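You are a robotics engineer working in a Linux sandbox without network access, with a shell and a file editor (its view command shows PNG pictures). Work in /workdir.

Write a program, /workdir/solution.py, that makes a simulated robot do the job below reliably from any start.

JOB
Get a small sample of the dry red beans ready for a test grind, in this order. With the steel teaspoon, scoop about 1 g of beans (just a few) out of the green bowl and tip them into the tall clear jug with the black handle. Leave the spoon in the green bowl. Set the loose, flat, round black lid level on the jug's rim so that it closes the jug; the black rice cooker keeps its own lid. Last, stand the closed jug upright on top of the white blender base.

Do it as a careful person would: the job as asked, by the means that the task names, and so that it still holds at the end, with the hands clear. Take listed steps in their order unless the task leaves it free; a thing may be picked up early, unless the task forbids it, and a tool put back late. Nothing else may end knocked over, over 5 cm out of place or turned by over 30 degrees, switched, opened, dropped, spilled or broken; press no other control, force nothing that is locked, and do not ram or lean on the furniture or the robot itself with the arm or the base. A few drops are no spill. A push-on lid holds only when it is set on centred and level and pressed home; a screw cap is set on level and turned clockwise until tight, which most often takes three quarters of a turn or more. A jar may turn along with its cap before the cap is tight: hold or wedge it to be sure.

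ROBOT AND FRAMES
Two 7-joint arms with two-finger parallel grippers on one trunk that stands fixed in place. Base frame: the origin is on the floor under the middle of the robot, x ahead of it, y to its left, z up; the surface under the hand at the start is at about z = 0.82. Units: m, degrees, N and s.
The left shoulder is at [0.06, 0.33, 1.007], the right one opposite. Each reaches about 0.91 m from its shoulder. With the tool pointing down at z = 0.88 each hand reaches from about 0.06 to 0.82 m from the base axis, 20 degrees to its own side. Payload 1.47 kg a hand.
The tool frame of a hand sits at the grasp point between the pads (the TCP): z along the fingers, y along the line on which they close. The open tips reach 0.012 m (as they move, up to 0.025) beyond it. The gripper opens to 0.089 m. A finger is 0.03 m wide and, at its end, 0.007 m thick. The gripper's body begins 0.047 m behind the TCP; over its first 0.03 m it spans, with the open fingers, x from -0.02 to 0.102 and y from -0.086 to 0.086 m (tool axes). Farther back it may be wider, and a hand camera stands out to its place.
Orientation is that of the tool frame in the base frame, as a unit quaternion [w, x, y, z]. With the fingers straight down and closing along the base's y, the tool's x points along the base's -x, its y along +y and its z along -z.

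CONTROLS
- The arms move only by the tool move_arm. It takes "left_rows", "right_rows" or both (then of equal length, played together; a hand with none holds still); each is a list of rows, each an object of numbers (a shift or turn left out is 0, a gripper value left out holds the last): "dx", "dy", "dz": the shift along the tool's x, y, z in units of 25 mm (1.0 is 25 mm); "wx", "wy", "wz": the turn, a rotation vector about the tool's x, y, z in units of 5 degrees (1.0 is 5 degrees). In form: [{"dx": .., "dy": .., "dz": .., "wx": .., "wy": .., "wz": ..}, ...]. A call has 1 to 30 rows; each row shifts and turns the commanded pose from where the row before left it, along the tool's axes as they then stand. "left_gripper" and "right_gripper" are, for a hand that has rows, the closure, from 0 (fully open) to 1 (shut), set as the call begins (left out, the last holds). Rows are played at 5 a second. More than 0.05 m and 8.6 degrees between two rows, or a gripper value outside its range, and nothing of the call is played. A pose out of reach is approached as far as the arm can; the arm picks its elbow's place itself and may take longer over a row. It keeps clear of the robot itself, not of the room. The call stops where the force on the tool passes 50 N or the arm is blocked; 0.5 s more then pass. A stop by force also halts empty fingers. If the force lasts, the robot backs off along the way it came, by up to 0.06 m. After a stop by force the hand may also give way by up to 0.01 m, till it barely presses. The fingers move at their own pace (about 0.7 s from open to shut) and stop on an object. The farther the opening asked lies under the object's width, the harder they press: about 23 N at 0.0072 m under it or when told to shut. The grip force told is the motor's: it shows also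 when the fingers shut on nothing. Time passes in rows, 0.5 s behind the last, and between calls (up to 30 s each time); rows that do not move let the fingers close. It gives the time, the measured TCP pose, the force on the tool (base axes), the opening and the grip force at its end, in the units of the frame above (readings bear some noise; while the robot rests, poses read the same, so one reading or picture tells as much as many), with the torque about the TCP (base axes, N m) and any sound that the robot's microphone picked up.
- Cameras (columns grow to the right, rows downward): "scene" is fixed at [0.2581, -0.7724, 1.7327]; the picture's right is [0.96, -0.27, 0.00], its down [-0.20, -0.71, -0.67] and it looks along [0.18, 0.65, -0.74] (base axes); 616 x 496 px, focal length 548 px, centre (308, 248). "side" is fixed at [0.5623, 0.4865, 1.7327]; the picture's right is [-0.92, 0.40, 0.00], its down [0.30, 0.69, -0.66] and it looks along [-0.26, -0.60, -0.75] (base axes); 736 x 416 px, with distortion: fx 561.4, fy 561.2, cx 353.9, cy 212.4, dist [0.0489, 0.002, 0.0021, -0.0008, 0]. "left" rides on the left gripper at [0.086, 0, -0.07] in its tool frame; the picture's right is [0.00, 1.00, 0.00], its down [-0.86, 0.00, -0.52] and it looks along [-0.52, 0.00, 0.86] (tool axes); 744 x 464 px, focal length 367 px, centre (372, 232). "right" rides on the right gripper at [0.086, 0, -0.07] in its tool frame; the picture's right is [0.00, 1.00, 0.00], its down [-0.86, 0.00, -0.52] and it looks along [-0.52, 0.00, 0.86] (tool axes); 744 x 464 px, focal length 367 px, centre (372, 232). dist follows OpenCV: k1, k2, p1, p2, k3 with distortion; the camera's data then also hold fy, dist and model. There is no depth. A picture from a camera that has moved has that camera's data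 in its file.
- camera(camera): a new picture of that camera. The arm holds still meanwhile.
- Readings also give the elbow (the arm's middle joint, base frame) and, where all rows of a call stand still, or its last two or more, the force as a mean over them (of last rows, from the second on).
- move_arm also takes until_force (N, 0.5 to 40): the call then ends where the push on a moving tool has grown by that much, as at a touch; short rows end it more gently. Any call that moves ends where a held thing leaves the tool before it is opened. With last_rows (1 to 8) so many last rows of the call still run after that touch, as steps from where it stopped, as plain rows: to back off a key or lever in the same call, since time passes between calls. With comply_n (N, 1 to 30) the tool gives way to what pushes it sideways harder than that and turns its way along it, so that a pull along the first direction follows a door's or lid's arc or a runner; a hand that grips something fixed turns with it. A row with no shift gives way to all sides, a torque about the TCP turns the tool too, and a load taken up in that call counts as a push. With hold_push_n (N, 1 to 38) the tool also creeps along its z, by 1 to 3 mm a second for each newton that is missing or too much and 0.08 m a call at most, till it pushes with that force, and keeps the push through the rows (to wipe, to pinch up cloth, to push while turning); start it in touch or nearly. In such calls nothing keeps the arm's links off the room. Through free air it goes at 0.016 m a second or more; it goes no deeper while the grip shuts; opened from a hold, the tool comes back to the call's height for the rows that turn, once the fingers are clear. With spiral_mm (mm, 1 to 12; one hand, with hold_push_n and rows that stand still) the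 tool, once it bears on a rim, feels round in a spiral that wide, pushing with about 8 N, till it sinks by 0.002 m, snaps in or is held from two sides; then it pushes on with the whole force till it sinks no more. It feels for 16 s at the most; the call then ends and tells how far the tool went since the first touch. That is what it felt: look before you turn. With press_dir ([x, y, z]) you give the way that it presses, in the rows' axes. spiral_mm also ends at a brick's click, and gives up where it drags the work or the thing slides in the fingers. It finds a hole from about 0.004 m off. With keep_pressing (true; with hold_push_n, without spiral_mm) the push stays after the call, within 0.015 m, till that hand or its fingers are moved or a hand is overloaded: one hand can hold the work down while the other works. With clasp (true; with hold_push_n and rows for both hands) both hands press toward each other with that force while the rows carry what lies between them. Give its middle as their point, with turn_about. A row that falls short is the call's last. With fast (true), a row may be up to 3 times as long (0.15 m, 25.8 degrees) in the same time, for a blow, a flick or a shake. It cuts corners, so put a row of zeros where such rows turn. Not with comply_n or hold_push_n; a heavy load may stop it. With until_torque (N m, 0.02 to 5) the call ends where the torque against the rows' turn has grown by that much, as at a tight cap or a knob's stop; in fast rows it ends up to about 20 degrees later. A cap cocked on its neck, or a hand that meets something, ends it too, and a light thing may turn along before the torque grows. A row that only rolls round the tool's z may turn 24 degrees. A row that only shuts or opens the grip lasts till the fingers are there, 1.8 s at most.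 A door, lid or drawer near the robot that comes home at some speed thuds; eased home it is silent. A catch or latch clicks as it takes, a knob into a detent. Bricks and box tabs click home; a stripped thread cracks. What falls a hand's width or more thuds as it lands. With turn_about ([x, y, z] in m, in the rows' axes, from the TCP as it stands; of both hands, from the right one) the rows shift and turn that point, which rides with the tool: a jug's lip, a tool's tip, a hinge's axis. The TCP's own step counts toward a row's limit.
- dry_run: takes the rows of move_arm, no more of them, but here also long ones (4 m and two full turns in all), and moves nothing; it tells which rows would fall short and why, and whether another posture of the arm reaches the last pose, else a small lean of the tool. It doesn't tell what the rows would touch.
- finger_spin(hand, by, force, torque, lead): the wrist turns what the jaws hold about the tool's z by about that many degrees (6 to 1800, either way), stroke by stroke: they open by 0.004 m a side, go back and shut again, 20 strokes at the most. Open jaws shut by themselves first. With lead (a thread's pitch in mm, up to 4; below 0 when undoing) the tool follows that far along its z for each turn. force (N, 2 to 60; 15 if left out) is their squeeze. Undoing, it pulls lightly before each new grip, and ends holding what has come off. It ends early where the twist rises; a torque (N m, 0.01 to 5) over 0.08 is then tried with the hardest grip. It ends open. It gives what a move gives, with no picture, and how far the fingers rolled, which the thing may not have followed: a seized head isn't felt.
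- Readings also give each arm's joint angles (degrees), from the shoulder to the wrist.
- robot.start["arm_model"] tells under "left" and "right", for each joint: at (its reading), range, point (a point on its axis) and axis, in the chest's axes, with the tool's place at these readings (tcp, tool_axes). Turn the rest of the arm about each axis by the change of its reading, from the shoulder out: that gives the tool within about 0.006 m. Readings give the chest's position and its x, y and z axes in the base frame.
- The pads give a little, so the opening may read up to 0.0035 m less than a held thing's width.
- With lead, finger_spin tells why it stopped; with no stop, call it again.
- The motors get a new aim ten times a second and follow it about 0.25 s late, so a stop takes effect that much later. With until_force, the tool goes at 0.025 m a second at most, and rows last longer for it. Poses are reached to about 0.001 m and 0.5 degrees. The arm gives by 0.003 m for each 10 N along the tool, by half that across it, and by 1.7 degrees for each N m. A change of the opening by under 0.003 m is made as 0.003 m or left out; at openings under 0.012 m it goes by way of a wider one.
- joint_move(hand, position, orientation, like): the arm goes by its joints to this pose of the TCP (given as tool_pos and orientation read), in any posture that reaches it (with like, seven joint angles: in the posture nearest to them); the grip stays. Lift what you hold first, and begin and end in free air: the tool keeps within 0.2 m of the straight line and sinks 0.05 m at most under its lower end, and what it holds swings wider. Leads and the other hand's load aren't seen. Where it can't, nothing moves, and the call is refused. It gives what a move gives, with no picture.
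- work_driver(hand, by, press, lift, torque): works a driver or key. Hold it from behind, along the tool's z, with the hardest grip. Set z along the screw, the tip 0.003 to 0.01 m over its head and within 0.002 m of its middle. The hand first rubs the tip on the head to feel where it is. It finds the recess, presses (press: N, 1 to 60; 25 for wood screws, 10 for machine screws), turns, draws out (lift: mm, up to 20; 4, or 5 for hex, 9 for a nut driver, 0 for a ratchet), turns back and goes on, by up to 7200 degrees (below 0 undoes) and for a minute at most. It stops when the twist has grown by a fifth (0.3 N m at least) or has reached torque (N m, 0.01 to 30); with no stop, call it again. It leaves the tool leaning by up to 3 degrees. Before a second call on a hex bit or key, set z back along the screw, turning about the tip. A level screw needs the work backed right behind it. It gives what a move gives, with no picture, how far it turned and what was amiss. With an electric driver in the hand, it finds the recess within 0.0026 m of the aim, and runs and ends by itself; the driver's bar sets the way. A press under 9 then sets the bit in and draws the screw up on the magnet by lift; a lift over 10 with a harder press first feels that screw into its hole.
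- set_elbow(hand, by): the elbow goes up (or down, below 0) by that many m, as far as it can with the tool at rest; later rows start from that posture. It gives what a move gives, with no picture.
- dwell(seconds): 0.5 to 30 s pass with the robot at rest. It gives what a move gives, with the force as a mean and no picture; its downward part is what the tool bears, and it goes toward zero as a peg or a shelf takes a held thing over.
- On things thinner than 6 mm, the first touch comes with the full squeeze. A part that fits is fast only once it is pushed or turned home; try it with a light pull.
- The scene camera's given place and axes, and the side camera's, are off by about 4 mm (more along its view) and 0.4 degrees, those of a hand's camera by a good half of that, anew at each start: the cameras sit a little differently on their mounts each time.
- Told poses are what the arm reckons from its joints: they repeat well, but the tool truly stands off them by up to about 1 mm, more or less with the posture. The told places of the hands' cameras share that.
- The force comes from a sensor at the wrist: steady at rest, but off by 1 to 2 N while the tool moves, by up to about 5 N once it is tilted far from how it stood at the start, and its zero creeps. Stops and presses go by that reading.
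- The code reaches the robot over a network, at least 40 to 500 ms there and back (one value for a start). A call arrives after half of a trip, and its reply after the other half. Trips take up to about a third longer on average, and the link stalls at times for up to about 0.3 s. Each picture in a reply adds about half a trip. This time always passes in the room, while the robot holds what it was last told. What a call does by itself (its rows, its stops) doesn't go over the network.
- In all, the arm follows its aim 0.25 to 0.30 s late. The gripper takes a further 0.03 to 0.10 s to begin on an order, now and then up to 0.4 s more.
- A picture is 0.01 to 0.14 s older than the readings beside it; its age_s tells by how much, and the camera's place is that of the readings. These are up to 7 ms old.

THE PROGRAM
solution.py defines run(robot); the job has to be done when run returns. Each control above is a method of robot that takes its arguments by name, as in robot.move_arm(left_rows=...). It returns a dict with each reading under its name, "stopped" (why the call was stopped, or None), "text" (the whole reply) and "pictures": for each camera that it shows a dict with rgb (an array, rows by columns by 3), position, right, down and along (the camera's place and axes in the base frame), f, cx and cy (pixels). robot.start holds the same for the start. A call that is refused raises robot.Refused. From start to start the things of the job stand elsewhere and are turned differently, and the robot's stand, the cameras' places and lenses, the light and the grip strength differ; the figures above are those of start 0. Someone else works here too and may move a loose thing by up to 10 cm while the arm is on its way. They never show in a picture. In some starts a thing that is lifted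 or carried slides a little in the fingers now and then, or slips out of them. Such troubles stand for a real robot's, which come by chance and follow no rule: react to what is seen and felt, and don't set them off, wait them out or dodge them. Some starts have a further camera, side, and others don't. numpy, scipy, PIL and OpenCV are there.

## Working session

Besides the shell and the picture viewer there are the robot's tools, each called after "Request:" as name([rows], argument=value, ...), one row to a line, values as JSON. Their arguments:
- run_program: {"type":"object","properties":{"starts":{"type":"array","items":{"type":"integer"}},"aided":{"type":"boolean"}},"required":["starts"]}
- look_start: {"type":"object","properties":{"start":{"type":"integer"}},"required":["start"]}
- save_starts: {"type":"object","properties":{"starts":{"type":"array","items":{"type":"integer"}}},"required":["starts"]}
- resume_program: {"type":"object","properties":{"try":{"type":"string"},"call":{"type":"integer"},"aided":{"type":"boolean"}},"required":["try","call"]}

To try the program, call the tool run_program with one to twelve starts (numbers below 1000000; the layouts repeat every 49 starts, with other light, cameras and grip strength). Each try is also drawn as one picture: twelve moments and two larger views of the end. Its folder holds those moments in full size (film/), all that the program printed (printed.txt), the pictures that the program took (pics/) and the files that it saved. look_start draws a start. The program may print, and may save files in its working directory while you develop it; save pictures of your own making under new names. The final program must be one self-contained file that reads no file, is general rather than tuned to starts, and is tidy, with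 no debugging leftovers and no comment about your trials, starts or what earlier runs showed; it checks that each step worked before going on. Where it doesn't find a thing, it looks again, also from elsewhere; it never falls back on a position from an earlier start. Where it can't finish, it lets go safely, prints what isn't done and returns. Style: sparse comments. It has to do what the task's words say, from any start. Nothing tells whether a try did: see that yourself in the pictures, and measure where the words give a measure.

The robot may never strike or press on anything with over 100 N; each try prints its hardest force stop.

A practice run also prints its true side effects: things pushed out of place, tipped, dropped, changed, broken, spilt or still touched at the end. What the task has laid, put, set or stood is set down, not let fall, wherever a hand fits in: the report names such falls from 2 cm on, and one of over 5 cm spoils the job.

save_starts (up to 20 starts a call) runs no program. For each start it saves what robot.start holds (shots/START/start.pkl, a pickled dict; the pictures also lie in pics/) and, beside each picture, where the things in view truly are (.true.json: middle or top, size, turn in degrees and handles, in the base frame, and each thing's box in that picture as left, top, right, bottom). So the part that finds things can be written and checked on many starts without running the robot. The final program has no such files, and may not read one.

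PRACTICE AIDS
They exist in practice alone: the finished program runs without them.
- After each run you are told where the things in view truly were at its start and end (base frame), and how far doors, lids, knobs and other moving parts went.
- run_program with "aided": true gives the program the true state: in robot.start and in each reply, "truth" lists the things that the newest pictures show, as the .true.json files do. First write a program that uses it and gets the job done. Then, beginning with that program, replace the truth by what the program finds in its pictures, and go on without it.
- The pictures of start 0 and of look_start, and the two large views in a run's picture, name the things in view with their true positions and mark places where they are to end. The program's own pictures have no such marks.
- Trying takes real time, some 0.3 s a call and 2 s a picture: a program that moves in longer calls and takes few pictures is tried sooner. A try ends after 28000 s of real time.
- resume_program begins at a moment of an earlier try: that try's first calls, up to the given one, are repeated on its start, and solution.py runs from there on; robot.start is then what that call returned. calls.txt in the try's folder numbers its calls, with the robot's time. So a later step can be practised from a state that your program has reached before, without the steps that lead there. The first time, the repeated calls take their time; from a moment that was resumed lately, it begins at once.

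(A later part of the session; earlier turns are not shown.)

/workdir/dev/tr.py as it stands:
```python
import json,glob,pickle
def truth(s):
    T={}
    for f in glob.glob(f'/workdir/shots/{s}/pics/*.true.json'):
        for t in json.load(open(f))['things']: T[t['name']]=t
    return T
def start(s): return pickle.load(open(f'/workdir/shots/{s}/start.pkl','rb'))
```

```bash
cd /workdir && sed -n 330,730p src/g_job.py
```

```text
        worn = lambda yaw: sum(0.3 * 0.6 ** k for k, old in enumerate(self.strokes[::-1]) if yaw == old)
        stroke = functools.cache(lambda yaw: self.rate(hand, self.stroke_leg(hand, in_hand, yaw)))
        tipped = functools.cache(lambda tip: self.rate(hand, self.spoon_leg(hand, in_hand, ("jug",), tipping(jug, JUG_H, *tip))))
        legs = lambda yaw, tip: self.stroke_leg(hand, in_hand, yaw) + self.delivery_legs(hand, in_hand, scoop(bowl, yaw)[-1], tip)
        options = [(worn(yaw) + abs(wrap(yaw - now)) / 600 + abs(wrap(tip[0] - yaw)) / 700, (yaw, tip))
                   for yaw in YAWS for tip in TIPPINGS if abs(wrap(tip[0] - yaw)) <= 120]
        rate = lambda yaw, tip: -1 if stroke(yaw) <= 0 or tipped(tip) < 0.2 else self.rate(hand, legs(yaw, tip))
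        yaw, tip = self.choose(options, rate, "scoop and tip the beans")
        return yaw, legs(yaw, tip)

    def pinch_legs(self, hand, spoon, *how):
        down = spoon_descent(spoon, *how)
        load = "spoon", compose(inverse(down[-1]), raised(spoon, 0.005))
        return [(self.planner(hand, ("table", "spoon"), JAWS["spoon"], load, True), down)]

    def plan_pinch(self, spoon, least):
        """The hand, and its lean and slant, for a grip that is fit for scooping."""
        @functools.cache
        def can_scoop(hand):
            try:
                return bool(self.plan_stroke(hand, compose(inverse(spoon_descent(spoon, 25, 0)[-1]), raised(spoon, 0.005))))
            except Trouble:
                return False

        def rate(hand, lean, slant):
            score = self.rate(hand, self.pinch_legs(hand, spoon, lean, slant))
            return score if score > least and can_scoop(hand) else -1

        usual = "left" if self.where("bowl")[0][1] > -0.2 else "right"
        options = [(abs(lean - 25) / 60 + abs(slant - 15) / 300 + 0.05 * (hand != usual), (hand, lean, slant))
                   for hand in HANDS for lean, slant in ((25, 15), (25, 0), (30, 30), (35, 35), (18, 0), (12, 0))]
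        return self.choose(options, rate, "take the spoon for scooping", least)

    def take_spoon(self):
        try:
            how = self.plan_pinch(self.where("spoon"), 0.4)
        except Trouble:
            self.shift_spoon()
            how = self.plan_pinch(self.where("spoon"), 0.0)
        self.pinch_spoon(*how)

    def shift_spoon(self):
        """Take a hemmed-in spoon in any way, and lay it where it can be taken properly."""
        spoon = self.where("spoon")
        options = [(abs(lean - 15) / 200 + 0.05 * bool(around) - 2 * along, (hand, lean, slant, along, around)) for hand in HANDS
                   for lean, slant in ((15, 0), (0, 0), (25, 25), (35, 35)) for along in (0.002, -0.025) for around in (0, 180)]
        self.pinch_spoon(*self.choose(options, lambda hand, *how: self.rate(hand, self.pinch_legs(hand, spoon, *how)), "reach the spoon"))
        self.lay_spoon_aside()

    def lay_spoon_aside(self):
        self.put_aside(lambda pose: max(self.rate(hand, self.pinch_legs(hand, pose, 25, 15)) for hand in HANDS))

    def pinch_spoon(self, hand, *how):
        way = lambda: spoon_descent(self.where("spoon"), *how)
        self.park(other(hand))
        self.withdraw(hand)
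        self.grip(hand, JAWS["spoon"])
        self.travel(hand, self.pinch_legs(hand, self.where("spoon"), *how))
        self.close_in(hand, "spoon", way, ("table", "spoon"))
        self.centre_over_spoon(hand, way)
        if not self.touch(hand, -0.012 * UP, 3):
            raise Trouble("the fingers did not meet the counter")
        back = way()[-2::-1]
        self.see_held([self.take_hold(hand, "spoon")])
        self.go(hand, raised(self.pose(hand), 0.012), step=0.004)
        self.go(hand, *back, step=0.025)
        self.see_held([self.picture(hand)])

    def centre_over_spoon(self, hand, way):
        """Fingers that shut off centre would roll the spoon over."""
        for _ in range(3):
            picture = self.picture(hand)
            offset, found = camera_offset(picture)
            if found > 0.6:
                self.offsets[hand] = offset
                picture.correct(offset)
            pose, found, _ = self.counter.refit("spoon", self.where("spoon"), picture, (0.005, 0.002, 0.001, 0.0005))
            if not found:
                self.counter.missing.add("spoon")
                raise Trouble("the spoon is not between the fingers")
            self.counter.poses["spoon"] = pose
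            shift, (p, r) = way()[-1][0] - picture.tool[0], self.pose(hand)
            SAY('   centring', np.round(1000 * r.T @ shift, 2), round(found, 2))  #DEV
            if abs(shift @ r[:, 1]) < 0.0004:
                return
            self.go(hand, (p + 0.8 * shift, way()[-1][1]))

    def dip_into_bowl(self, way, legs):
        """Bring the spoon's tip to just over the bowl's rim, and see once more how it sits."""
        hand, touch = self.holder, ("bowl", "table")
        self.travel(hand, legs)
        self.close_in(hand, "bowl", lambda: way()[:3], touch)
        self.see_held([self.check_way(hand, "bowl", self.where("bowl"), lambda: way()[2:], touch)])
        self.go(hand, way()[3], step=0.02)

    def take_stroke(self):
        hand = self.holder
        self.park(other(hand))
        self.withdraw(hand)
        yaw, legs = self.plan_stroke(hand, self.in_hand)
        way = lambda: self.stroke_leg(hand, self.in_hand, yaw)[0][1]
        self.dip_into_bowl(way, legs)
        self.strokes.append(yaw)
        self.keep_level = True
        self.go(hand, *way()[4:-2], step=0.005, degrees=2.5)
        self.go(hand, *way()[-2:], step=0.01, degrees=3)

    def count_beans(self):
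        """Count what lies in the spoon, and again once it lies still."""
        counts = []
        while len(counts) < 2 or (counts[-1] != counts[-2] and len(counts) < 5):
            self.feel(self.holder)
            self.check_hold()
            MARK(self, 'count')  #DEV
            picture = self.picture(self.holder)
            counts.append(beans_in_spoon(picture, compose(picture.tool, self.in_hand)))
        SAY('   COUNT', counts, 'in jug', self.beans)  #DEV
        return counts[-1]

    def tip_back(self):
        hand, now, bowl = self.holder, self.held_pose(), self.where("bowl")[0]
        way = lambda height, tip: tipping(bowl, height, *tip)
        over = lambda *how: [now, spoon_over(bowl, now[0][2] - TABLE + 0.015, bearing(now[1][:, 0]), -8)] + way(*how)
        options = [(abs(wrap(tip[0] - bearing(now[1][:, 0]))) / 500 + 3 * (height - 0.04), (height, tip))
                   for tip in TIPPINGS + [(yaw, 58, 0) for yaw in YAWS] for height in (0.04, BOWL_H, 0.1, 0.14)]
        rate = lambda *how: self.rate_from_here(hand, self.spoon_leg(hand, self.in_hand, ("bowl",), over(*how)))
        how = self.choose(options, rate, "tip the beans back")
        self.bring(over(*how)[1:3], step=0.015, degrees=4)
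        self.check_way(hand, "bowl", (bowl, None), lambda: [self.pose(hand)], ())
        self.bring(way(*how)[1:3], step=0.015, degrees=6)
        self.feel(hand)
        self.bring(way(*how)[3:])
        self.keep_level = False
        self.withdraw(hand)

    def plan_delivery(self):
        hand, now = self.holder, self.held_pose()
        options = [(abs(wrap(tip[0] - bearing(now[1][:, 0]))) / 500, (tip,)) for tip in TIPPINGS]
        tip, = self.choose(options, lambda tip: self.rate_from_here(hand, self.delivery_legs(hand, self.in_hand, now, tip)), "tip the beans into the jug")
        return tip, self.delivery_legs(hand, self.in_hand, now, tip)[0][1]

    def deliver(self, count):
        hand = self.holder
        self.park(other(hand))
        self.go(hand, self.plan_delivery()[1][1], step=0.015)
        MARK(self, 'lifted')  #DEV
        self.look(hand)
        was = self.where("jug")
        tip, way = self.plan_delivery()
        self.go(hand, *way[1:], step=0.012, degrees=3)
        self.counter.sighted.clear()
        again = self.count_beans()
        self.check_way(hand, "jug", was, lambda: [self.pose(hand)], ())
        self.confirm("jug")
        if again > max(count, self.WANTED - self.beans):
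            return self.tip_back()
        poses = tipping(self.where("jug")[0], JUG_H, *tip)
        self.bring(poses[:2], step=0.01, degrees=5)
        self.beans += again
        self.bring(poses[2:3], step=0.01, degrees=5)
        self.feel(hand)
        self.bring(poses[3:])
        left = self.count_beans()
        self.beans -= min(left, again)
        self.keep_level = left > 0

    def peer_into_jug(self):
        """A picture from straight over the jug, with the spoon swung out of the line of sight."""
        hand, yaw = self.holder, bearing(self.held_pose()[1][:, 0])

        def legs(more, roll):
            r = attitude(yaw + more, 0, roll) @ self.in_hand[1].T
            return [(self.planner(hand), [(at(self.where("jug")[0], 0.375) - r @ CAMERA_AT, r)])]

        options = [(abs(more) / 300, (more, roll)) for more in (0, -45, 45, -90, 90, 180) for roll in (-20, 20)]
        self.travel(hand, legs(*self.choose(options, lambda *how: self.rate(hand, legs(*how)), "look into the jug")))
        MARK(self, 'injug')  #DEV
        return self.check_way(hand, "jug", self.where("jug"), lambda: [self.pose(hand)], ())

    def leave_spoon(self):
        if "spoon" in self.counter.poses:
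            self.take_spoon()
        if not self.held:
            return
        hand = self.holder
        way = lambda yaw: gripping(self.in_hand, into_bowl(self.where("bowl")[0], yaw) + laying(self.where("bowl")[0], yaw))
        legs = lambda yaw: [(self.planner(hand, ("bowl", "table"), 0.024), way(yaw) + [raised(backed(way(yaw)[-1], 0.05), 0.1)])]
        handle_end = lambda yaw: at(self.where("bowl")[0] - 0.085 * heading(yaw), 0.07)
        now = bearing(self.held_pose()[1][:, 0])
        options = [(abs(wrap(yaw - now)) / 600 + 2 * max(0.1 - self.counter.room_at(handle_end(yaw), ["bowl"]), 0), (yaw,)) for yaw in YAWS]
        self.park(other(hand))
        yaw, = self.choose(options, lambda yaw: self.rate(hand, legs(yaw)), "lay the spoon in the bowl")
        self.dip_into_bowl(lambda: way(yaw), legs(yaw))
        self.go(hand, *way(yaw)[4:], step=0.005, degrees=2.5)
        self.check_hold()
        self.release()
        self.counter.extra["spoon handle"] = [[*handle_end(yaw)[:2], 0.015, TABLE + 0.05, TABLE + 0.09]]
        MARK(self, 'laid')  #DEV
        self.picture(hand)
        self.withdraw(hand)
        MARK(self, 'laid')  #DEV
        self.look(hand)

    # ------------------------------------------------------------ lid

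    def lid_legs(self, hand, yaw, lean):
        lid = self.where("lid")
        down = lid_descent(lid, yaw, lean)
        load = "lid", compose(inverse(down[-1]), lid)
        return [(self.planner(hand, ("lid",), JAWS["lid"], ahead=True), down),
                (self.planner(hand, ("lid", "table"), 2 * KNOB_R, load, True), [down[-1], raised(down[-1], JUG_H + 0.04)])]

    def seating_leg(self, hand, in_hand, yaw):
        """Down onto the jug's rim and off again, with the tool's x toward yaw."""
        r = attitude(yaw - bearing(in_hand[1][0]))
        down = gripping(in_hand, [(at(self.where("jug")[0], height), r) for height in (JUG_H + 0.04, JUG_H + 0.008, LID_SEAT)])
        return [(self.planner(hand, ("lid", "jug"), JAWS["lid"], ("lid", in_hand), True), down + [backed(down[-1], 0.05)])]

    def take_lid(self):
        lid = self.where("lid")
        seats = functools.cache(lambda hand, lean, yaw: self.rate(hand, self.seating_leg(hand, compose(inverse(lid_descent(lid, 0, lean)[-1]), lid), yaw)))
        takes = functools.cache(lambda hand, *how: self.rate(hand, self.lid_legs(hand, *how)))
        options = [(0.1 * (hand == "left") + abs(lean) / 100 + abs(turned) / 600 + abs(yaw - 180) / 1000, (hand, yaw, lean, turned))
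                   for hand in HANDS for yaw in range(0, 360, 45) for lean in (0, -15, 15, -30, 30) for turned in range(-135, 181, 45)]
        rate = lambda hand, yaw, lean, turned: takes(hand, yaw, lean) > 0 and min(takes(hand, yaw, lean), seats(hand, lean, (yaw + turned) % 360))
        hand, *how, _ = self.choose(options, rate, "take the lid")
        self.park(other(hand))
        self.withdraw(hand)
        self.grip(hand, JAWS["lid"])
        self.travel(hand, self.lid_legs(hand, *how))
        self.close_in(hand, "lid", lambda: lid_descent(self.where("lid"), *how), ("lid",))
        self.see_held([self.take_hold(hand, "lid")])
        self.go(hand, raised(self.pose(hand), 0.02), step=0.005)
        self.go(hand, raised(self.pose(hand), JUG_H + 0.02), step=0.025)
        self.see_held([self.look(hand)])

    def close_jug(self):
        if "jug" in self.counter.poses:
            if not self.held:
                self.take_lid()
            self.seat_lid()
        self.confirm("closed jug")

    def seat_lid(self):
        hand, counter = self.holder, self.counter
        self.park(other(hand), self.where("jug")[0] + 0.12 * UP)
        now = bearing(self.pose(hand)[1][:, 0])
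        options = [(abs(turned) / 500, (now + turned,)) for turned in range(-165, 181, 15)]
        yaw, = self.choose(options, lambda yaw: self.rate(hand, self.seating_leg(hand, self.in_hand, yaw)), "put the lid on the jug")
        way = lambda: self.seating_leg(hand, self.in_hand, yaw)[0][1]
        was = self.where("jug")
        self.travel(hand, self.seating_leg(hand, self.in_hand, yaw))
        self.see_held([self.check_way(hand, "jug", was, way, ("jug",))])
        if counter.doubt["jug"] > 0.004:
            self.look_at(self.where("jug")[0] + 0.1 * UP)
            self.check_way(hand, "jug", was, way, ("jug",))
        self.creep(hand, way()[0], way()[1])
        self.lower(5)
        lid = self.held_pose()[0]
        SAY('   seat', np.round(1000 * (lid - at(self.where('jug')[0], LID_SEAT)), 1))  #DEV
        if abs(lid[2] - TABLE - LID_SEAT) > 0.005:
            counter.doubt["jug"] = 0.02
            self.go(hand, raised(self.pose(hand), 0.05), step=0.01)
            raise Trouble("the lid does not sink into the jug's mouth")
        self.release()
        jug = counter.forget("jug")
        counter.expect("closed jug", jug[0], bearing(jug[1][:, 0]), 0.01)
        self.look(hand)

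    # ------------------------------------------------------------ jug

    def mounting_legs(self, hand, in_hand, jug, height, turned):
        load, touch = ("closed jug", in_hand), ("closed jug", "table") + ("base",) * self.on_base(jug, BASE_R)
        over = gripping(in_hand, carrying(jug, self.where("base")[0], height, turned))
        seat = raised(over[-1], BASE_H - height)
        return [(self.planner(hand, touch, 0.018, load, True), over),
                (self.planner(hand, ("closed jug", "base"), JAWS["closed jug"], load, True), [over[-1], seat]),
                (self.planner(hand, (), JAWS["closed jug"], ahead=True, load=()), [seat, backed(seat, 0.08)])]

    def on_base(self, jug, within):
        return bool(np.linalg.norm(jug[0] - at(self.where("base")[0], BASE_H)) < within)

    def jug_legs(self, hand, side, swing, dip, height, turned):
        jug = self.where("closed jug")
        down = jug_descent(jug, side, swing, dip)
        legs = [(self.planner(hand, ("closed jug",), JAWS["closed jug"], ahead=True), down)]
        self.counter.poses.pop("closed jug")
        legs += self.mounting_legs(hand, compose(inverse(down[-1]), jug), jug, height, turned)
        self.counter.poses["closed jug"] = jug
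        return legs

    CARRIES = [(abs(turned) / 600 + 2 * (height - BASE_H - 0.04), (height, turned))
               for height in (BASE_H + 0.04, 0.28) for turned in (0, -35, 35, -70, 70, -110, 110)]

    def take_jug(self):
        options = [(abs(dip - 43) / 70 + abs(swing - 20) / 80 + penalty, (hand, side, swing, dip, *carry)) for hand in HANDS
                   for side in (-1, 1) for swing, dip in ((20, 43), (28, 43), (22, 35), (22, 52)) for penalty, carry in self.CARRIES]
        hand, *how = self.choose(options, lambda hand, *how: self.rate(hand, self.jug_legs(hand, *how)), "put the jug on the base")
        self.park(other(hand), self.where("closed jug")[0] + 0.12 * UP)
        self.withdraw(hand)
        self.grip(hand, JAWS["closed jug"])
        self.travel(hand, self.jug_legs(hand, *how))
        self.close_in(hand, "closed jug", lambda: jug_descent(self.where("closed jug"), *how[:3]), ("closed jug",))
        self.empty_force = self.pose(hand)[1].T @ self.feel(hand)
        self.take_hold(hand, "closed jug")
        self.keep_level = True
        self.go(hand, raised(self.pose(hand), 0.04), step=0.004)

    def see_jug(self):
        """The jug sags in the grip, which only the other hand's camera can tell."""
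        return self.see_held([self.picture(self.holder), self.picture(other(self.holder))])

    def mount_jug(self):
        if self.held or not self.on_base(self.where("closed jug"), 0.015):
            if not self.held:
                self.take_jug()
            self.stand_jug()
        self.confirm("closed jug")
        if not self.on_base(self.where("closed jug"), 0.015):
            raise Trouble("the jug stands off the middle of the base")

    def stand_jug(self):
        hand = self.holder
        self.see_jug()
        self.park(other(hand), self.where("base")[0] + (BASE_H + 0.06) * UP)
        self.look(hand)
        jug, was = self.held_pose(), self.where("base")
        rate = lambda *how: self.rate_from_here(hand, self.mounting_legs(hand, self.in_hand, jug, *how))
        height, turned = self.choose(self.CARRIES, rate, "carry the jug to the base")
        way = lambda height: carrying(jug, self.where("base")[0], height, turned)
        self.bring(way(height)[1:2], step=0.015, degrees=3)
        self.check_way(hand, "base", was, lambda: gripping(self.in_hand, way(height)[1:]), ())
        self.bring(way(height)[2:], step=0.015, degrees=3)
        for height in (BASE_H + 0.03, BASE_H + 0.015):
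            self.see_jug()
            self.creep(hand, *gripping(self.in_hand, way(height)[2:]))
        self.lower(12)
        pose = self.release()
        self.counter.expect("closed jug", at(pose[0], BASE_H), bearing(pose[1][:, 0]), 0.02)
        self.counter.sighted.clear()
        self.look(hand)

    def clear_away(self):
        for hand in HANDS:
            self.park(hand)

    # ------------------------------------------------------------ setbacks

    def recover(self):
        """Get back to a state from which the step can be taken up again."""
        if self.held:
            self.feel(self.holder)
        if self.held and not self.holding():
            name, pose = self.held, self.let_go()
            self.counter.expect(name, at(pose[0], 0), bearing(pose[1][:, 0]), 0.1)
            self.counter.missing.add(name)
        for hand in HANDS:
            self.withdraw(hand)
        self.find_missing()
        if self.held == "spoon" and self.keep_level and self.setbacks >= 2:
            self.tip_back()
        if self.held and self.setbacks % 3 == 0:
            self.lay_spoon_aside() if self.held == "spoon" else self.put_aside()

    def give_up(self):
        for action in (self.recover, self.put_aside, self.clear_away):
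            try:
                if self.held or action != self.put_aside:
                    action()
            except Trouble as trouble:
                print(f"While stopping: {trouble}")


def run(robot):
    job = Job(robot)
    steps = [("finding the things", job.survey), ("tipping the beans into the jug", job.fetch_beans),
             ("leaving the spoon in the bowl", job.leave_spoon), ("closing the jug", job.close_jug),
             ("standing the jug on the base", job.mount_jug), ("moving the hands clear", job.clear_away)]
    while steps:
        try:
            SAY('STEP', steps[0][0], job.setbacks)  #DEV
            if job.setbacks:
                job.recover()
            steps[0][1]()
            steps, job.setbacks = steps[1:], 0
        except Trouble as trouble:
            SAY('TROUBLE', trouble)  #DEV
            job.setbacks += 1
            if job.setbacks > 8:
                job.give_up()
                print(f"Stopped: {trouble}. Not done: " + ", ".join(what for what, _ in steps) + ".")
                return
    print(f"Done, with {job.beans} beans in the jug.")
```

```bash
cd /workdir && cat build.sh && ls dev tmp runs && cat dev/log2.py dev/ev.sh dev/lg.sh dev/marks.py
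```

```text
#!/bin/bash
# ./build.sh -> dev build with logging; ./build.sh final -> tidy build
cd /workdir
if [ "$1" = final ]; then cat src/*.py | grep -v '#DEV$' > solution.py; else cat src/*.py dev/log2.py "$@" > solution.py; fi
python3 -m py_compile solution.py && wc -l solution.py
dev:
base.py
beans.py
common.py
e1.py
e2.py
e3.py
e4.py
e5.py
e6.py
e7.py
e8.py
ev.sh
fake.py
kin.py
lg.sh
lib.py
log.py
log2.py
marks.py
mont.py
offline.py
pic0.py
simple.py
tr.py
util.py

runs:
004_start0
005_start0
006_start0
006_start49
007_start0
007_start1
007_start15
007_start22
007_start35
007_start38
007_start4
007_start49
007_start5
007_start50
007_start8
007_start9
008_start0
008_start24
008_start42
008_start49
008_start8
008_start9
009_start0
009_start49
010_start49
010_start8
011_start49
012_start15
012_start24
012_start49
012_start8
012_start9
013_start24
013_start28
013_start49
013_start8
013_start9
013_start98
014_start1
014_start3
014_start4
014_start6
015_start1
016_start4
017_start0
017_start3
017_start4
017_start5
017_start6
017_start7
017_start8
017_start9

tmp:
a.txt
b.txt
b0.png
e_jm.py
e_lid.py
j1.txt
log.txt
m.png
m2.png
model.py
o.png
o1.txt
o2.txt
src_v1
t1.py
t10.py
t11.py
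t2.py
t3.py
t4.py
t5.py
t6.py
t7.py
t8.py
t9.py
world.pkl
import pickle as _pickle
_T, _P, _M = {}, [], []
import time as _time
_N = [0]
_F = open('log.txt', 'a', buffering=1)
def SAY(*a):
    print(*a, file=_F)
def LOG(rig, control, a, r):
    _N[0] += 1
    _T.update(TRUTH(r))
    if control == 'camera':
        SAY(f'  [{_N[0]}] camera {a["camera"]}')
        _P.append((_N[0], a['camera'], rig.opening(a['camera']), rig.offsets[a['camera']], rig.held, rig.holder, rig.in_hand, dict(rig.counter.poses), TRUTH(r), _M.pop() if _M else None))
        _pickle.dump(_P, open('pics.pkl', 'wb')); return
    if control == 'dry_run': return
    h = a.get('hand') or ('left' if 'left_rows' in a else 'right' if 'right_rows' in a else getattr(rig, '_h', 'left'))
    rig._h = h
    p, R = rig.pose(h)
    x = {k: v for k, v in a.items() if not k.endswith('rows') and k not in ('hand', 'position', 'orientation', 'like')}
    extra = f' like_err={np.abs(np.degrees(rig.joints(h)) - a["like"]).max():.0f}' if 'like' in a else ''
    snd = [l for l in r['text'].split('\n') if 'sound' in l or 'heard' in l]
    SAY(f'  [{_N[0]}] {r["time"]:.1f} {control[:5]} {h[0]} n={len(a.get(h + "_rows", []))} {x or ""} p={p.round(4).tolist()} z={R[:, 2].round(2).tolist()} w={rig.opening(h)}/{r[h + "_grasp_force"]} F={r.get(h + "_mean force", r[h + "_contact_force"])} T={r[h + "_ft_torque"]} q={np.degrees(rig.joints(h)).round().astype(int).tolist()}{extra} {snd or ""} {(r["stopped"] or "")[:110]}')
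def TRUTH(r):
    t = r.get('truth') or []
    out = {}
    for x in t:
        k = x['name']
        while k in out: k += '+'
        out[k] = x
    return out
_NAMES = {'bowl': 'plastic bowl', 'lid': 'blender lid', 'base': 'blender', 'spoon': 'teaspoon', 'jug': 'blender jug', 'closed jug': 'blender jug'}
def MARK(rig, what): _M.append(what)
def NOTE(name, old, pose, found, in_sight, doubt):
    t = _T.get(_NAMES.get(name)); err = ''
    if t:
        c = np.array(t['centre'][:2]) - (0.025 * heading(t['yaw'])[:2] if 'jug' in name else 0)
        err = f' err={(1000 * (pose[0][:2] - c)).round(1).tolist()}' + (f",{wrap(bearing(pose[1][:, 0]) - t['yaw']):.1f}" if name in ('spoon', 'jug', 'closed jug') else '')
    d = 1000 * np.linalg.norm(pose[0] - old[0]) if old else -1
    SAY(f'   note {name} {pose[0][:2].round(4).tolist()} {bearing(pose[1][:, 0]):.0f} f={found:.2f} s={in_sight:.2f} doubt={1000 * doubt:.1f} moved={d:.1f}{err}')
def HELD(rig, pose, found, in_sight):
    was = compose(rig.pose(rig.holder), rig.in_hand); d = compose(inverse(was), pose); t = _T.get(_NAMES[rig.held], {})
    e = Rotation.from_matrix(pose[1]).as_euler('ZYX', degrees=True).round(1).tolist()
    SAY(f'   held {rig.held} f={found:.2f} s={in_sight:.2f} shift={(1000 * d[0]).round(1).tolist()} turn={Rotation.from_matrix(d[1]).as_rotvec(degrees=True).round(1).tolist()} at={pose[0].round(4).tolist()} ypr={e} true={t.get("centre")} {t.get("yaw")} tilt={t.get("tilt")} z={t.get("foot_top_z")}')
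def BEANMAP(*a): pass
#!/bin/bash
# ev.sh runprefix... : events only
for d in "$@"; do for r in /workdir/runs/$d*; do echo "== $(basename $r)"; awk '/^  \[/{n=$1} /TROUBLE|COUNT|missing|refused|seat|push|STEP/{printf "%s %s\n",n,$0} /note/{match($0,/moved=[0-9.]+/); if (substr($0,RSTART+6,RLENGTH-6)+0>12) print n,$0}' $r/log.txt | sed -e 's/   */ /g' -e 's/ in jug / j/' -e 's/COUNT /C/' -e 's/STEP \([a-z]*\) [a-z ]* \([0-9]\)/S:\1\2/' -e 's/, /,/g' -e 's/ f=.* moved/ moved/' -e 's/stopped in row [0-9]* ([a-z]* hand): //' -e 's/did not get where it should//' | cut -c1-110 | tr '\n' ';' | cut -c1-${W:-1500}; echo; done; done
#!/bin/bash
# lg.sh run [from-pattern] : compact log
f=/workdir/runs/$1/log.txt
sed -n "/${2:-STEP}/,\$p" $f | grep -v camera | grep -v -E "note .* moved=[0-9]\.[0-9] " | sed -e 's/ q=\[[^]]*\]//' -e 's/ z=\[[^]]*\]//' -e 's/stopped in row \([0-9]*\) ([a-z]* hand): the force on the tool changed.*/TOUCH \1/' -e "s/'until_force'/uf/" -e 's/, /,/g' -e 's/move_ //' -e 's/^ *//' | cut -c1-${3:-200}
exec(open('/workdir/dev/lib.py').read())
def rows(run):
    R = pickle.load(open(f'/workdir/runs/{run}/pics.pkl','rb'))
    F = sorted((f for f in glob.glob(f'/workdir/runs/{run}/pics/*.png') if not os.path.basename(f).startswith('000_')), key=lambda f: int(os.path.basename(f).split('_')[0]))
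    F = F[-len(R):] if len(F) > len(R) else F
    return [dict(n=r[0], cam=r[1], opening=r[2], offset=r[3], held=r[4], holder=r[5], in_hand=r[6], poses=r[7], truth=r[8], mark=r[9], file=f) for r, f in zip(R, F)]
def pic_of(r):
    d = loadpic(r['file']); return Picture(d, r['opening'], r['offset']), d['rgb']
def crop(rgb, c, h, size=300, gamma=0.75, label=None):
    S = size / 2 / h; M = np.array([[S, 0, size / 2 - S * c[0]], [0, S, size / 2 - S * c[1]]])
    im = cv2.warpAffine((255 * (rgb[:, :, ::-1] / 255.) ** gamma).astype(np.uint8), M, (size, size), flags=cv2.INTER_CUBIC)
    if label: cv2.putText(im, label, (3, 13), 0, 0.42, (0, 255, 255), 1)
    return im
```

```bash
cd /workdir && cat dev/offline.py; cat tmp/t9.py; cat dev/beans.py
```

```text
exec(open('/workdir/dev/lib.py').read())
exec(open('/workdir/dev/fake.py').read())
import re
W=pickle.load(open('tmp/world.pkl','rb'))
class Stub:
    def __init__(s,tool): s.tool=tool; s.eye=tool[0]
def camera_offset(p): return np.zeros(3),0
def beans_show_in_jug(*a): return True
Counter.refit=lambda self,name,pose,*a:(pose,1,1)
def _upd(self,p): self.sighted|=set(self.poses)
Counter.update=_upd
Counter.measure_wall=lambda *a:None
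said=[]
def SAY(*a):
    if a[0]=='   best': said.append(f'{a[1].split()[0][:4]}{str(a[2]).replace(" ","").replace("left","L").replace("right","R").replace(chr(39),"")}{a[3]}')
class J(Job):
    def picture(s,hand,data=None): return Stub(s.pose(hand))
    def survey(s):
        s.counter.wall=W[s.n][0]; s.counter.poses=dict(W[s.n][1]); s.counter.doubt={k:0.001 for k in s.counter.poses}
        if s.jitter is not None: s.jitter(s)
        for h in HANDS: s.park(h)
    def see_held(s,p): return True
    def holding(s): return True
    def count_beans(s): return s.script.pop(0)
    def grip(s,hand,o): return Job.grip(s,hand,o or {0.02:0.007,0.075:0.052,0.032:0.018}.get(round(s.opening(hand),3),0.007))
    def touch(s,hand,shift,force,step=0):
        s.go(hand,(s.pose(hand)[0]+0.42*shift,s.pose(hand)[1])); return True
    def lower(s,f):
        z=s.held_pose()[0][2]-TABLE; floor=LID_SEAT if z>0.19 else BASE_H if z>0.14 else 0
        s.go(s.holder,raised(s.pose(s.holder),floor-z))
    def feel(s,hand): return np.zeros(3)
def jitter(seed):
    def f(j):
        rng=np.random.default_rng([j.n,seed]); c=j.counter
        for name in rng.permutation(['spoon','jug','lid','bowl'])[:2]:
            p,r=c.poses.pop(name)
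            for _ in range(100):
                q=p+rng.uniform(0.04,0.1)*heading(rng.uniform(0,360)),turn(UP,rng.uniform(-40,40))@r
                mine=np.array(posts_of(name,q)); others=np.array([x for v in c.posts().values() for x in v if x[2]!=0.12 or x[3]==TABLE])
                gap=np.linalg.norm(mine[:,None,:2]-others[:,:2],axis=2)-mine[:,2:3]-others[:,2]
                if gap.min()>0.015 and q[0][0]>c.wall-0.6 and abs(q[0][1])<0.45: break
            else: q=p,r
            c.poses[name]=q
    return f
def one(n,jitter=None):
    f=Fake(n); f.st['stopped']=None; j=J(f); j.n=n; j.jitter=jitter; j.script=[5,2,2,0,2,2,0]+[0]*9; said.clear(); t0=time.time(); res=''
    steps=[j.survey,j.fetch_beans,j.leave_spoon,j.close_jug,j.mount_jug,j.clear_away]
    while steps:
        try:
            if j.setbacks: j.recover()
            steps[0](); steps.pop(0); j.setbacks=0
        except Trouble as t:
            res+=f'[{steps[0].__name__}: {t}]'; j.setbacks+=1
            if j.setbacks>int(os.environ.get('TRIES',1)): res='FAIL '+res; break
    sc=lambda w:float(re.search(r'[-0-9.]+$',w).group())
    print(n,res or 'ok',f'cpu{time.time()-t0:.0f}',*[w.replace('array([','').replace(',0.82])','').replace('np.float64','') for w in said if sc(w)<0.25 or w[:4]=='reac' or os.environ.get('ALL')],flush=True)
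if __name__=='__main__':
    for n in map(int,sys.argv[1:]): one(n,jitter(int(os.environ['JIT'])) if os.environ.get('JIT') else None)
exec(open('/workdir/dev/marks.py').read())
def pit(r): return Rotation.from_matrix(r).as_euler('ZYX',degrees=True)
for run in sys.argv[1:]:
  ih=None; R=[r for r in rows(run) if r['held']=='spoon' and r['cam']==r['holder']]; out=[]; last=None
  for r in R:
    d=json.load(open(r['file'][:-4]+'.json')); ax=np.array([d['right'],d['down'],d['along']]).T; tool=ax@CAMERA_AXES.T; T=np.array(d['position'])-tool@CAMERA_AT,tool
    if ih is None or r['n']-last>25:
        w=compose(T,r['in_hand']); ih=compose(inverse(T),(w[0],attitude(pit(w[1])[0]))); out.append('\n NEW')
    last=r['n']
    nom=compose(T,ih); t=r['truth'].get('teaspoon',{})
    y,pp,ro=pit(nom[1])
    if not t: continue
    c=nom[1].T@(np.array(t['centre'])-nom[0])-[0,0,0.007]
    out.append(f"{r['n']}{'s' if pp>25 else 'L'}:{c[0]*1000:.0f},{c[2]*1000:.0f}"+(f",{t['tilt']-pp:.0f}°" if pp>25 else ''))
  print(run,*out)
exec(open('/workdir/dev/marks.py').read())
got=[]
def BEANMAP(*a): got.append(a)
def tile(r,run):
    got.clear(); p,rgb=pic_of(r); n=beans_in_spoon(p,compose(p.tool,r['in_hand']))
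    left,im=got[0]; return n,[round(float(g[0]),2) for g in got[1:]],im,[g[1] for g in got[1:-1]]
def draw(n,covers,im,spots,label,S=1.4):
    im=(255*np.clip(im[:,:,::-1]*0.55,0,1)**0.8).astype(np.uint8); im=cv2.resize(im,None,fx=S,fy=S,interpolation=cv2.INTER_CUBIC)
    for w,row,col in spots: cv2.circle(im,(int(col*S),int(row*S)),2,(255,255,0),-1)
    im=im[::-1].copy(); cv2.putText(im,label,(2,11),0,0.38,(0,255,255),1); cv2.putText(im,f'{n}: '+' '.join(f'{c*100:.0f}' for c in covers[-2:]),(2,im.shape[0]-4),0,0.45,(0,255,255),1)
    return im
if __name__=='__main__':
    ims=[]
    for run in sys.argv[1:]:
        for r in rows(run):
            if (r['mark'] or '') in os.environ.get('MARKS','count over').split() and r['held']=='spoon' and r['cam']==r['holder']:
                t=tile(r,run)
                if t[0] or t[1][-1]>0.25 or os.environ.get('ALL'): ims.append(draw(*t,f"{run.split('start')[1]} {r['n']} {r['mark'][:2]}"))
    print(len(ims))
    for k in range(0,len(ims),60): cv2.imwrite(f'tmp/b{k//60}.png',grid(ims[k:k+60],12))
```

```bash
cd /workdir && cat dev/lib.py dev/util.py dev/fake.py && python3 tmp/t9.py 017_start0 017_start3 017_start4 017_start5 017_start6 017_start7 017_start8 017_start9
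```

```text
import sys, os, glob, json, pickle, time, warnings
os.chdir('/workdir')
for _f in sorted(glob.glob('/workdir/src/*.py')): exec(compile(open(_f).read(), _f, 'exec'))
sys.path.insert(0, '/workdir/dev')
from tr import truth, start
np.set_printoptions(precision=4, suppress=True, linewidth=170)
def hcat(ims):
    h = max(i.shape[0] for i in ims); return np.hstack([np.pad(i, ((0, h - i.shape[0]), (0, 3), (0, 0))) for i in ims])
def vcat(ims):
    w = max(i.shape[1] for i in ims); return np.vstack([np.pad(i, ((0, 3), (0, w - i.shape[1]), (0, 0))) for i in ims])
def grid(ims, cols): return vcat([hcat(ims[i:i + cols]) for i in range(0, len(ims), cols)])
def loadpic(path):
    path = path[:-4] if path.endswith('.png') else path
    d = json.load(open(path + '.json')); d['rgb'] = cv2.imread(path + '.png')[:, :, ::-1].copy(); return d
NAMES = {'bowl': 'plastic bowl', 'lid': 'blender lid', 'base': 'blender', 'spoon': 'teaspoon', 'jug': 'blender jug'}
def true_pose(T, name):
    t = T[NAMES[name]]; c = np.array(t['centre'][:2])
    if name == 'jug': c = c - 0.025 * heading(t['yaw'])[:2]
    return at(c, 0), attitude(t['yaw'])
def overlay(pic, rgb, edges, pose, size=400, reach=0.002, gamma=0.7, label=None):
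    p, r = pose; G = edges(r.T @ (pic.eye - p))
    uv = np.concatenate([pic.pixels(p + P @ r.T) for _, P, _ in G]); uv = uv[(uv[:, 0] > -50) & (uv[:, 0] < 800) & (uv[:, 1] > -50) & (uv[:, 1] < 520)]
    if not len(uv): return np.zeros((size, size, 3), np.uint8)
    c = (uv.max(0) + uv.min(0)) / 2; h = np.ptp(uv, axis=0).max() / 2 * 1.1 + 4; S = size / 2 / h
    M = np.array([[S, 0, size / 2 - S * c[0]], [0, S, size / 2 - S * c[1]]])
    im = cv2.warpAffine((255 * (rgb[:, :, ::-1] / 255.) ** gamma).astype(np.uint8), M, (size, size), flags=cv2.INTER_CUBIC)
    for k, P, N in G:
        W = p + P @ r.T; m, cl = pic.edges(k, W, N @ r.T, reach)
        for u, c_ in zip(pic.pixels(W) @ M[:, :2].T + M[:, 2], cl):
            cv2.circle(im, tuple(np.round(u).astype(int).tolist()), 1, (255, 128, 0) if np.isnan(c_) else (0, 255, 255) if c_ > 0.3 else (255, 0, 255), -1)
    if label: cv2.putText(im, label, (3, 13), 0, 0.42, (255, 255, 255), 1)
    return im
def true_things(s):
    out = {}; mugs = []
    for f in sorted(glob.glob(f'/workdir/shots/{s}/pics/*.true.json')):
        for t in json.load(open(f))['things']:
            if t['name'] == 'plastic mug' and not any(m['centre'] == t['centre'] for m in mugs): mugs.append(t)
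    T = truth(s)
    for n in NAMES:
        if NAMES[n] in T: out[n] = true_pose(T, n)
    if 'rice cooker lid' in T: out['cooker'] = at(T['rice cooker lid']['centre'], 0), attitude(0)
    return out, [(at(np.array(t['centre'][:2]) - 0.0195 * heading(t['yaw'])[:2], 0), attitude(t['yaw'])) for t in mugs]
def SAY(*a): pass
def NOTE(*a): pass
def HELD(*a): pass
def MARK(*a): pass
def LOG(*a): pass
def BEANMAP(*a): pass
import sys, os, glob
sys.path.insert(0,'/workdir/dev')
from base import *
from tr import *
from mont import mont
np.set_printoptions(precision=4, suppress=True, linewidth=170)
def load(path):
    path=path[:-4] if path.endswith('.png') else path
    d=json.load(open(path+'.json'))
    for k in ('position','right','down','along'): d[k]=np.array(d[k])
    d['rgb']=cv2.imread(path+'.png')[:,:,::-1].copy()
    return d
def crop(im,box,s,out=None,grid=20):
    x0,y0,x1,y1=box
    c=cv2.resize(np.ascontiguousarray(im[y0:y1,x0:x1,::-1]),None,fx=s,fy=s,interpolation=cv2.INTER_CUBIC)
    if grid:
        for x in range((x0//grid+1)*grid,x1,grid):
            X=int((x-x0+.5)*s); cv2.line(c,(X,0),(X,8),(0,255,255),1); cv2.putText(c,str(x),(X-10,20),0,0.35,(0,255,255),1)
        for y in range((y0//grid+1)*grid,y1,grid):
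            Y=int((y-y0+.5)*s); cv2.line(c,(0,Y),(8,Y),(0,255,255),1); cv2.putText(c,str(y),(10,Y+4),0,0.35,(0,255,255),1)
    if out: cv2.imwrite(out,c)
    return c
def plane(pic,o,u,v,ur,vr,res,gain=1.0,step=0.01):
    u=np.array(u,float); v=np.array(v,float)
    a=np.arange(ur[0],ur[1],res); b=np.arange(vr[1],vr[0],-res)
    X,Y=np.meshgrid(a,b)
    uv=project(pic,np.array(o,float)+X[...,None]*u+Y[...,None]*v).astype(np.float32)-0.5
    im=cv2.remap(pic['rgb'][:,:,::-1].copy(),uv[...,0],uv[...,1],cv2.INTER_CUBIC)
    im=(255*(im/255.)**(1/gain)).astype(np.uint8)
    ov=im.copy()
    for k in range(int(np.ceil(ur[0]/step)),int(ur[1]/step)+1):
        x=int(round((k*step-ur[0])/res)); cv2.line(ov,(x,0),(x,len(b)),(0,255,255) if k%5 else (255,255,0),1)
        if k%2==0: cv2.putText(im,str(int(round(k*step*1000))),(x-10,12),0,0.35,(0,0,255),1);cv2.putText(ov,str(int(round(k*step*1000))),(x-10,12),0,0.35,(0,0,255),1)
    for k in range(int(np.ceil(vr[0]/step)),int(vr[1]/step)+1):
        y=int(round((vr[1]-k*step)/res)); cv2.line(ov,(0,y),(len(a),y),(0,255,255) if k%5 else (255,255,0),1)
        if k%2==0: cv2.putText(im,str(int(round(k*step*1000))),(0,y+4),0,0.35,(0,0,255),1);cv2.putText(ov,str(int(round(k*step*1000))),(0,y+4),0,0.35,(0,0,255),1)
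    return cv2.addWeighted(im,0.78,ov,0.22,0)
def hcat(ims):
    h=max(i.shape[0] for i in ims)
    return np.hstack([np.pad(i,((0,h-i.shape[0]),(0,4),(0,0))) for i in ims])
def vcat(ims):
    w=max(i.shape[1] for i in ims)
    return np.vstack([np.pad(i,((0,4),(0,w-i.shape[1]),(0,0))) for i in ims])
import sys,time; sys.path.insert(0,'/workdir/dev')
from tr import *
class Fake:
    class Refused(Exception): pass
    def __init__(s,n):
        s.start=start(n); s.start['truth']=list(truth(n).values()); s.st=dict(s.start); s.st['text']=''
        s.ch={h:Chain(s.start['arm_model'][h],np.array(s.start['chest position'])) for h in HANDS}
        s.t=0
    def set(s,h,q):
        p,R,_,_=s.ch[h].forward(q[None]); x,y,z,w=Rotation.from_matrix(R[0]).as_quat()
        s.st=dict(s.st); s.st.update({h+'_tool_pos':p[0].tolist(),h+'_orientation':[w,x,y,z],h+'_joint angles':np.degrees(q).tolist(),'time':s.t}); return s.st
    def joint_move(s,hand,like,**k):
        s.t+=1+np.abs(np.array(like)-s.st[hand+'_joint angles']).max()/50
        return s.set(hand,np.radians(like))
    def move_arm(s,**k):
        for h in HANDS:
            if h+'_gripper' in k: s.st[h+'_gripper_width']=0.089*(1-k[h+'_gripper'])
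            if h+'_rows' in k:
                s.t+=0.8+0.2*len(k[h+'_rows'])
                q=np.radians(s.st[h+'_joint angles'])[None]; p,R,_,_=s.ch[h].forward(q); p=p[0];R=R[0]
                for r in k[h+'_rows']:
                    p=p+R@np.array([r.get(a,0) for a in('dx','dy','dz')])*.025; R=R@Rotation.from_rotvec(np.array([r.get(a,0) for a in('wx','wy','wz')])*5,degrees=True).as_matrix()
                    q,_=s.ch[h].solve(q,(p,R),5)
                s.set(h,q[0])
        return s.st
    def camera(s,camera): return {'pictures':{camera:s.start['pictures'].get(camera)}}
    def dwell(s,seconds): return {**s.st,'left_mean force':[0,0,0],'right_mean force':[0,0,0]}
017_start0 
 NEW 37L:-0,0 40s:0,1,0° 43s:-1,1,0° 46s:-1,1,0° 52L:0,1 54L:0,1 56L:0,0 60L:-0,0 62L:-0,0 63L:-0,0 70L:0,1 72L:0,1 74s:-0,2,-0° 77s:-0,1,-1° 80s:0,1,-0° 86L:-1,0 88L:-1,0 90L:0,1 94L:0,0 96L:0,0 97L:0,0 104L:-1,1 106L:-1,1 108s:-0,1,-1° 111s:0,1,-1° 114s:0,1,-1° 120L:0,0 122L:0,0 124L:0,1 128L:0,0 130L:0,1 131L:0,0 138L:0,1 140L:-0,1 142L:-0,1 145s:0,1,-1° 148s:0,2,-1° 151s:0,1,-1°
017_start3 
 NEW 84L:-1,1 86s:-2,-0,2° 89s:-2,-0,2° 92s:-1,-0,2°
017_start4 
 NEW 24L:-0,-0 26L:0,0 
 NEW 79L:-0,-0 81L:1,0 
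 NEW 113L:-0,-1 116s:-1,-0,1° 119s:-1,-0,1° 122s:-1,-0,2° 128L:-1,0 130L:-1,0 132L:-4,-1 136L:-5,-1 138L:-5,-1 139L:-5,-1 146L:-5,0 148L:-5,0 150s:-4,-0,4° 153s:-4,-0,4° 156s:-4,-1,4° 162L:-9,-1 164L:-9,-1 167s:-13,-0,7° 170s:-13,-1,8° 173s:-13,-1,7° 179L:-14,0 181L:-14,0 185L:-18,-1 189L:-19,-1 192L:-19,-1 195L:-19,-1 201L:-18,-1 203L:-18,-1 206L:-18,-1 210L:-18,-0 213L:-18,0 216L:-19,-1 222L:-19,-1 224L:-19,-1 227L:-19,-1 231L:-18,-0 234L:-19,-0 237L:-19,0 243L:-19,-1 245L:-19,-1 248L:-19,-0 252L:-18,-1 255L:-19,-0 258L:-18,-1 264L:-20,-0 266L:-20,-0 269L:-21,-0 273L:-20,-1 276L:-21,-1 279L:-21,-1 285L:-21,4 287L:-21,4 290L:-24,6 293L:-24,5 296L:-24,5 302L:-25,5 304L:-25,5 306L:-25,4 310L:-25,5 312L:-25,5 313L:-25,5 320L:-25,5 322L:-25,5 324L:-25,5 327L:-24,5 330L:-24,6 336L:-25,5 338L:-25,5 340L:-24,5 344L:-25,5 346L:-25,5 347L:-25,5
017_start5 
 NEW 25L:-1,-0 27s:-1,-1,2° 30s:-1,-0,2° 33s:-2,-1,5° 39L:-1,-1 41L:-1,-1 43L:-1,-1 47L:-1,-0 49L:-1,-0 50L:-1,-0 57L:-1,-1 59L:-1,-1 61L:-1,-1 63L:-1,-1 65L:-1,-1 69L:-1,-1 71L:-1,-1 72L:-1,-1 79L:-1,-0 81L:-1,-0 83s:0,-0,5° 86s:-1,-1,5° 89s:1,-0,4° 95L:0,-1 97L:0,-1 99L:0,-1 103L:1,-0 105L:1,-0 106L:1,-0 113L:0,-1 115L:0,-1 117L:1,-1 121s:0,-1,6° 124s:-1,-1,7° 127s:-1,-1,6°
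017_start6 
 NEW 36L:-1,0 39s:-0,-1,0° 42s:0,0,1° 45s:-0,0,1° 51L:-1,0 53L:-1,0 55L:-0,0 59L:-1,0 61L:-1,0 62L:-0,0 69L:-1,-0 71L:-1,-0 73s:-1,1,-0° 76s:-1,0,0° 79s:-1,1,-0° 85L:-1,1 87L:-1,1 89L:-1,1 93L:-1,0 95L:-1,0 96L:-1,0 103L:-1,1 105L:-1,1 107s:0,-0,-0° 110s:-0,1,-1° 113s:-0,0,-1° 119L:-1,0 121L:-1,0 124s:0,1,-0° 127s:0,1,-1° 130s:-0,0,-0° 136L:-0,0 138L:-1,0 142s:-0,1,-0° 145s:0,1,-1° 148s:-0,1,-0° 154L:-0,2 156L:-0,2 158L:-0,1 162L:-0,1 164L:-0,1 165L:-0,1 172L:-1,1 174L:-1,1 176L:-1,1 179s:-1,1,-1° 182s:-1,1,-1° 185s:-0,1,-0°
017_start7 
 NEW 24L:-1,-0 27s:0,1,9° 30s:-1,1,10° 33s:0,1,10° 39L:-0,1 41L:0,1 45s:0,1,9° 48s:-1,1,9° 51s:0,1,9° 57L:-4,2 59L:-4,2 62s:-2,3,10° 65s:-2,2,11° 68s:-2,2,11° 74L:-3,3 76L:-3,3 78L:-3,3 83L:-3,2 85L:-3,2 86L:-3,2 93L:-3,3 95L:-3,3 98s:-3,2,13° 101s:-3,3,13° 104s:-3,3,13° 110L:-3,2 112L:-3,2 114L:-3,3 119L:-4,2 121L:-4,2 123L:-4,2 124L:-4,2 131L:-4,3 133L:-4,3 135s:-4,3,12° 138s:-4,3,12° 141s:-4,3,12° 147L:-4,3 149L:-4,3 151L:-4,3 156L:-4,3 158L:-4,3 159L:-4,3 166L:-4,3 168L:-4,3 170L:-4,3 173s:-4,3,15° 176s:-3,3,14° 179s:-3,3,14°
017_start8 
 NEW 22L:0,0 24s:-0,-1,-0° 27s:-0,-1,0° 30s:-0,-0,0° 36L:-0,1 38L:-0,1 40L:-1,1 44L:-0,0 46L:-0,0 47L:-0,0 54L:-0,0 56L:-0,0 58s:-3,-1,3° 61s:-7,-1,4° 64s:-7,-1,4° 70L:-8,-0 72L:-8,-0 74L:-12,-0 78L:-17,-0 80L:-17,-0 81L:-17,-0 88L:-17,-0 90L:-17,-0 92s:-18,-0,13° 95s:-18,-1,13° 98s:-18,-1,12° 104L:-18,5 106L:-18,5 108L:-19,5 112L:-19,5 114L:-19,5 115L:-19,5 122L:-18,5 124L:-18,5 126L:-18,5 129L:-18,5 132L:-18,5 138L:-18,5 140L:-19,5 142L:-19,5 144L:-19,5 151L:-22,7 154L:-22,7 157L:-22,7 163L:-23,7 165L:-23,7 167L:-23,8 174L:-22,7 177L:-22,7 180L:-22,7 186L:-22,7 188L:-22,7 190L:-23,8 197L:-23,7 200L:-23,8 203L:-23,7 209L:-23,8 211L:-23,8 214L:-23,7 218L:-23,7 221L:-23,8 224L:-23,7 230L:-24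,8 232L:-24,8 235L:-23,7 239L:-23,8 242L:-23,8 245L:-23,8 251L:-23,8 253L:-23,8 255L:-24,9 259L:-24,10 261L:-24,10 262L:-24,10 269L:-24,9 271L:-24,9 273L:-24,8 276L:-23,9 279L:-24,9 282L:-23,9
017_start9 
 NEW 22L:-1,-0 24s:-0,-0,-0° 27s:-0,-1,-0° 30s:0,-1,-0° 36L:-1,-0 38L:-1,-0 40L:-1,-0 44L:-1,-1 46L:-1,-1 47L:-1,-1 54L:-0,-0 56L:-0,-0 59s:-2,-2,2° 62s:-2,-2,2° 65s:-2,-1,2° 71L:-2,-1 73L:-2,-1 75L:-3,-1 79L:-3,-0 81L:-3,-0 82L:-3,-0 89L:-3,-1 91L:-3,-1 
 NEW 120L:-5,-2 
 NEW 152L:-0,1
```

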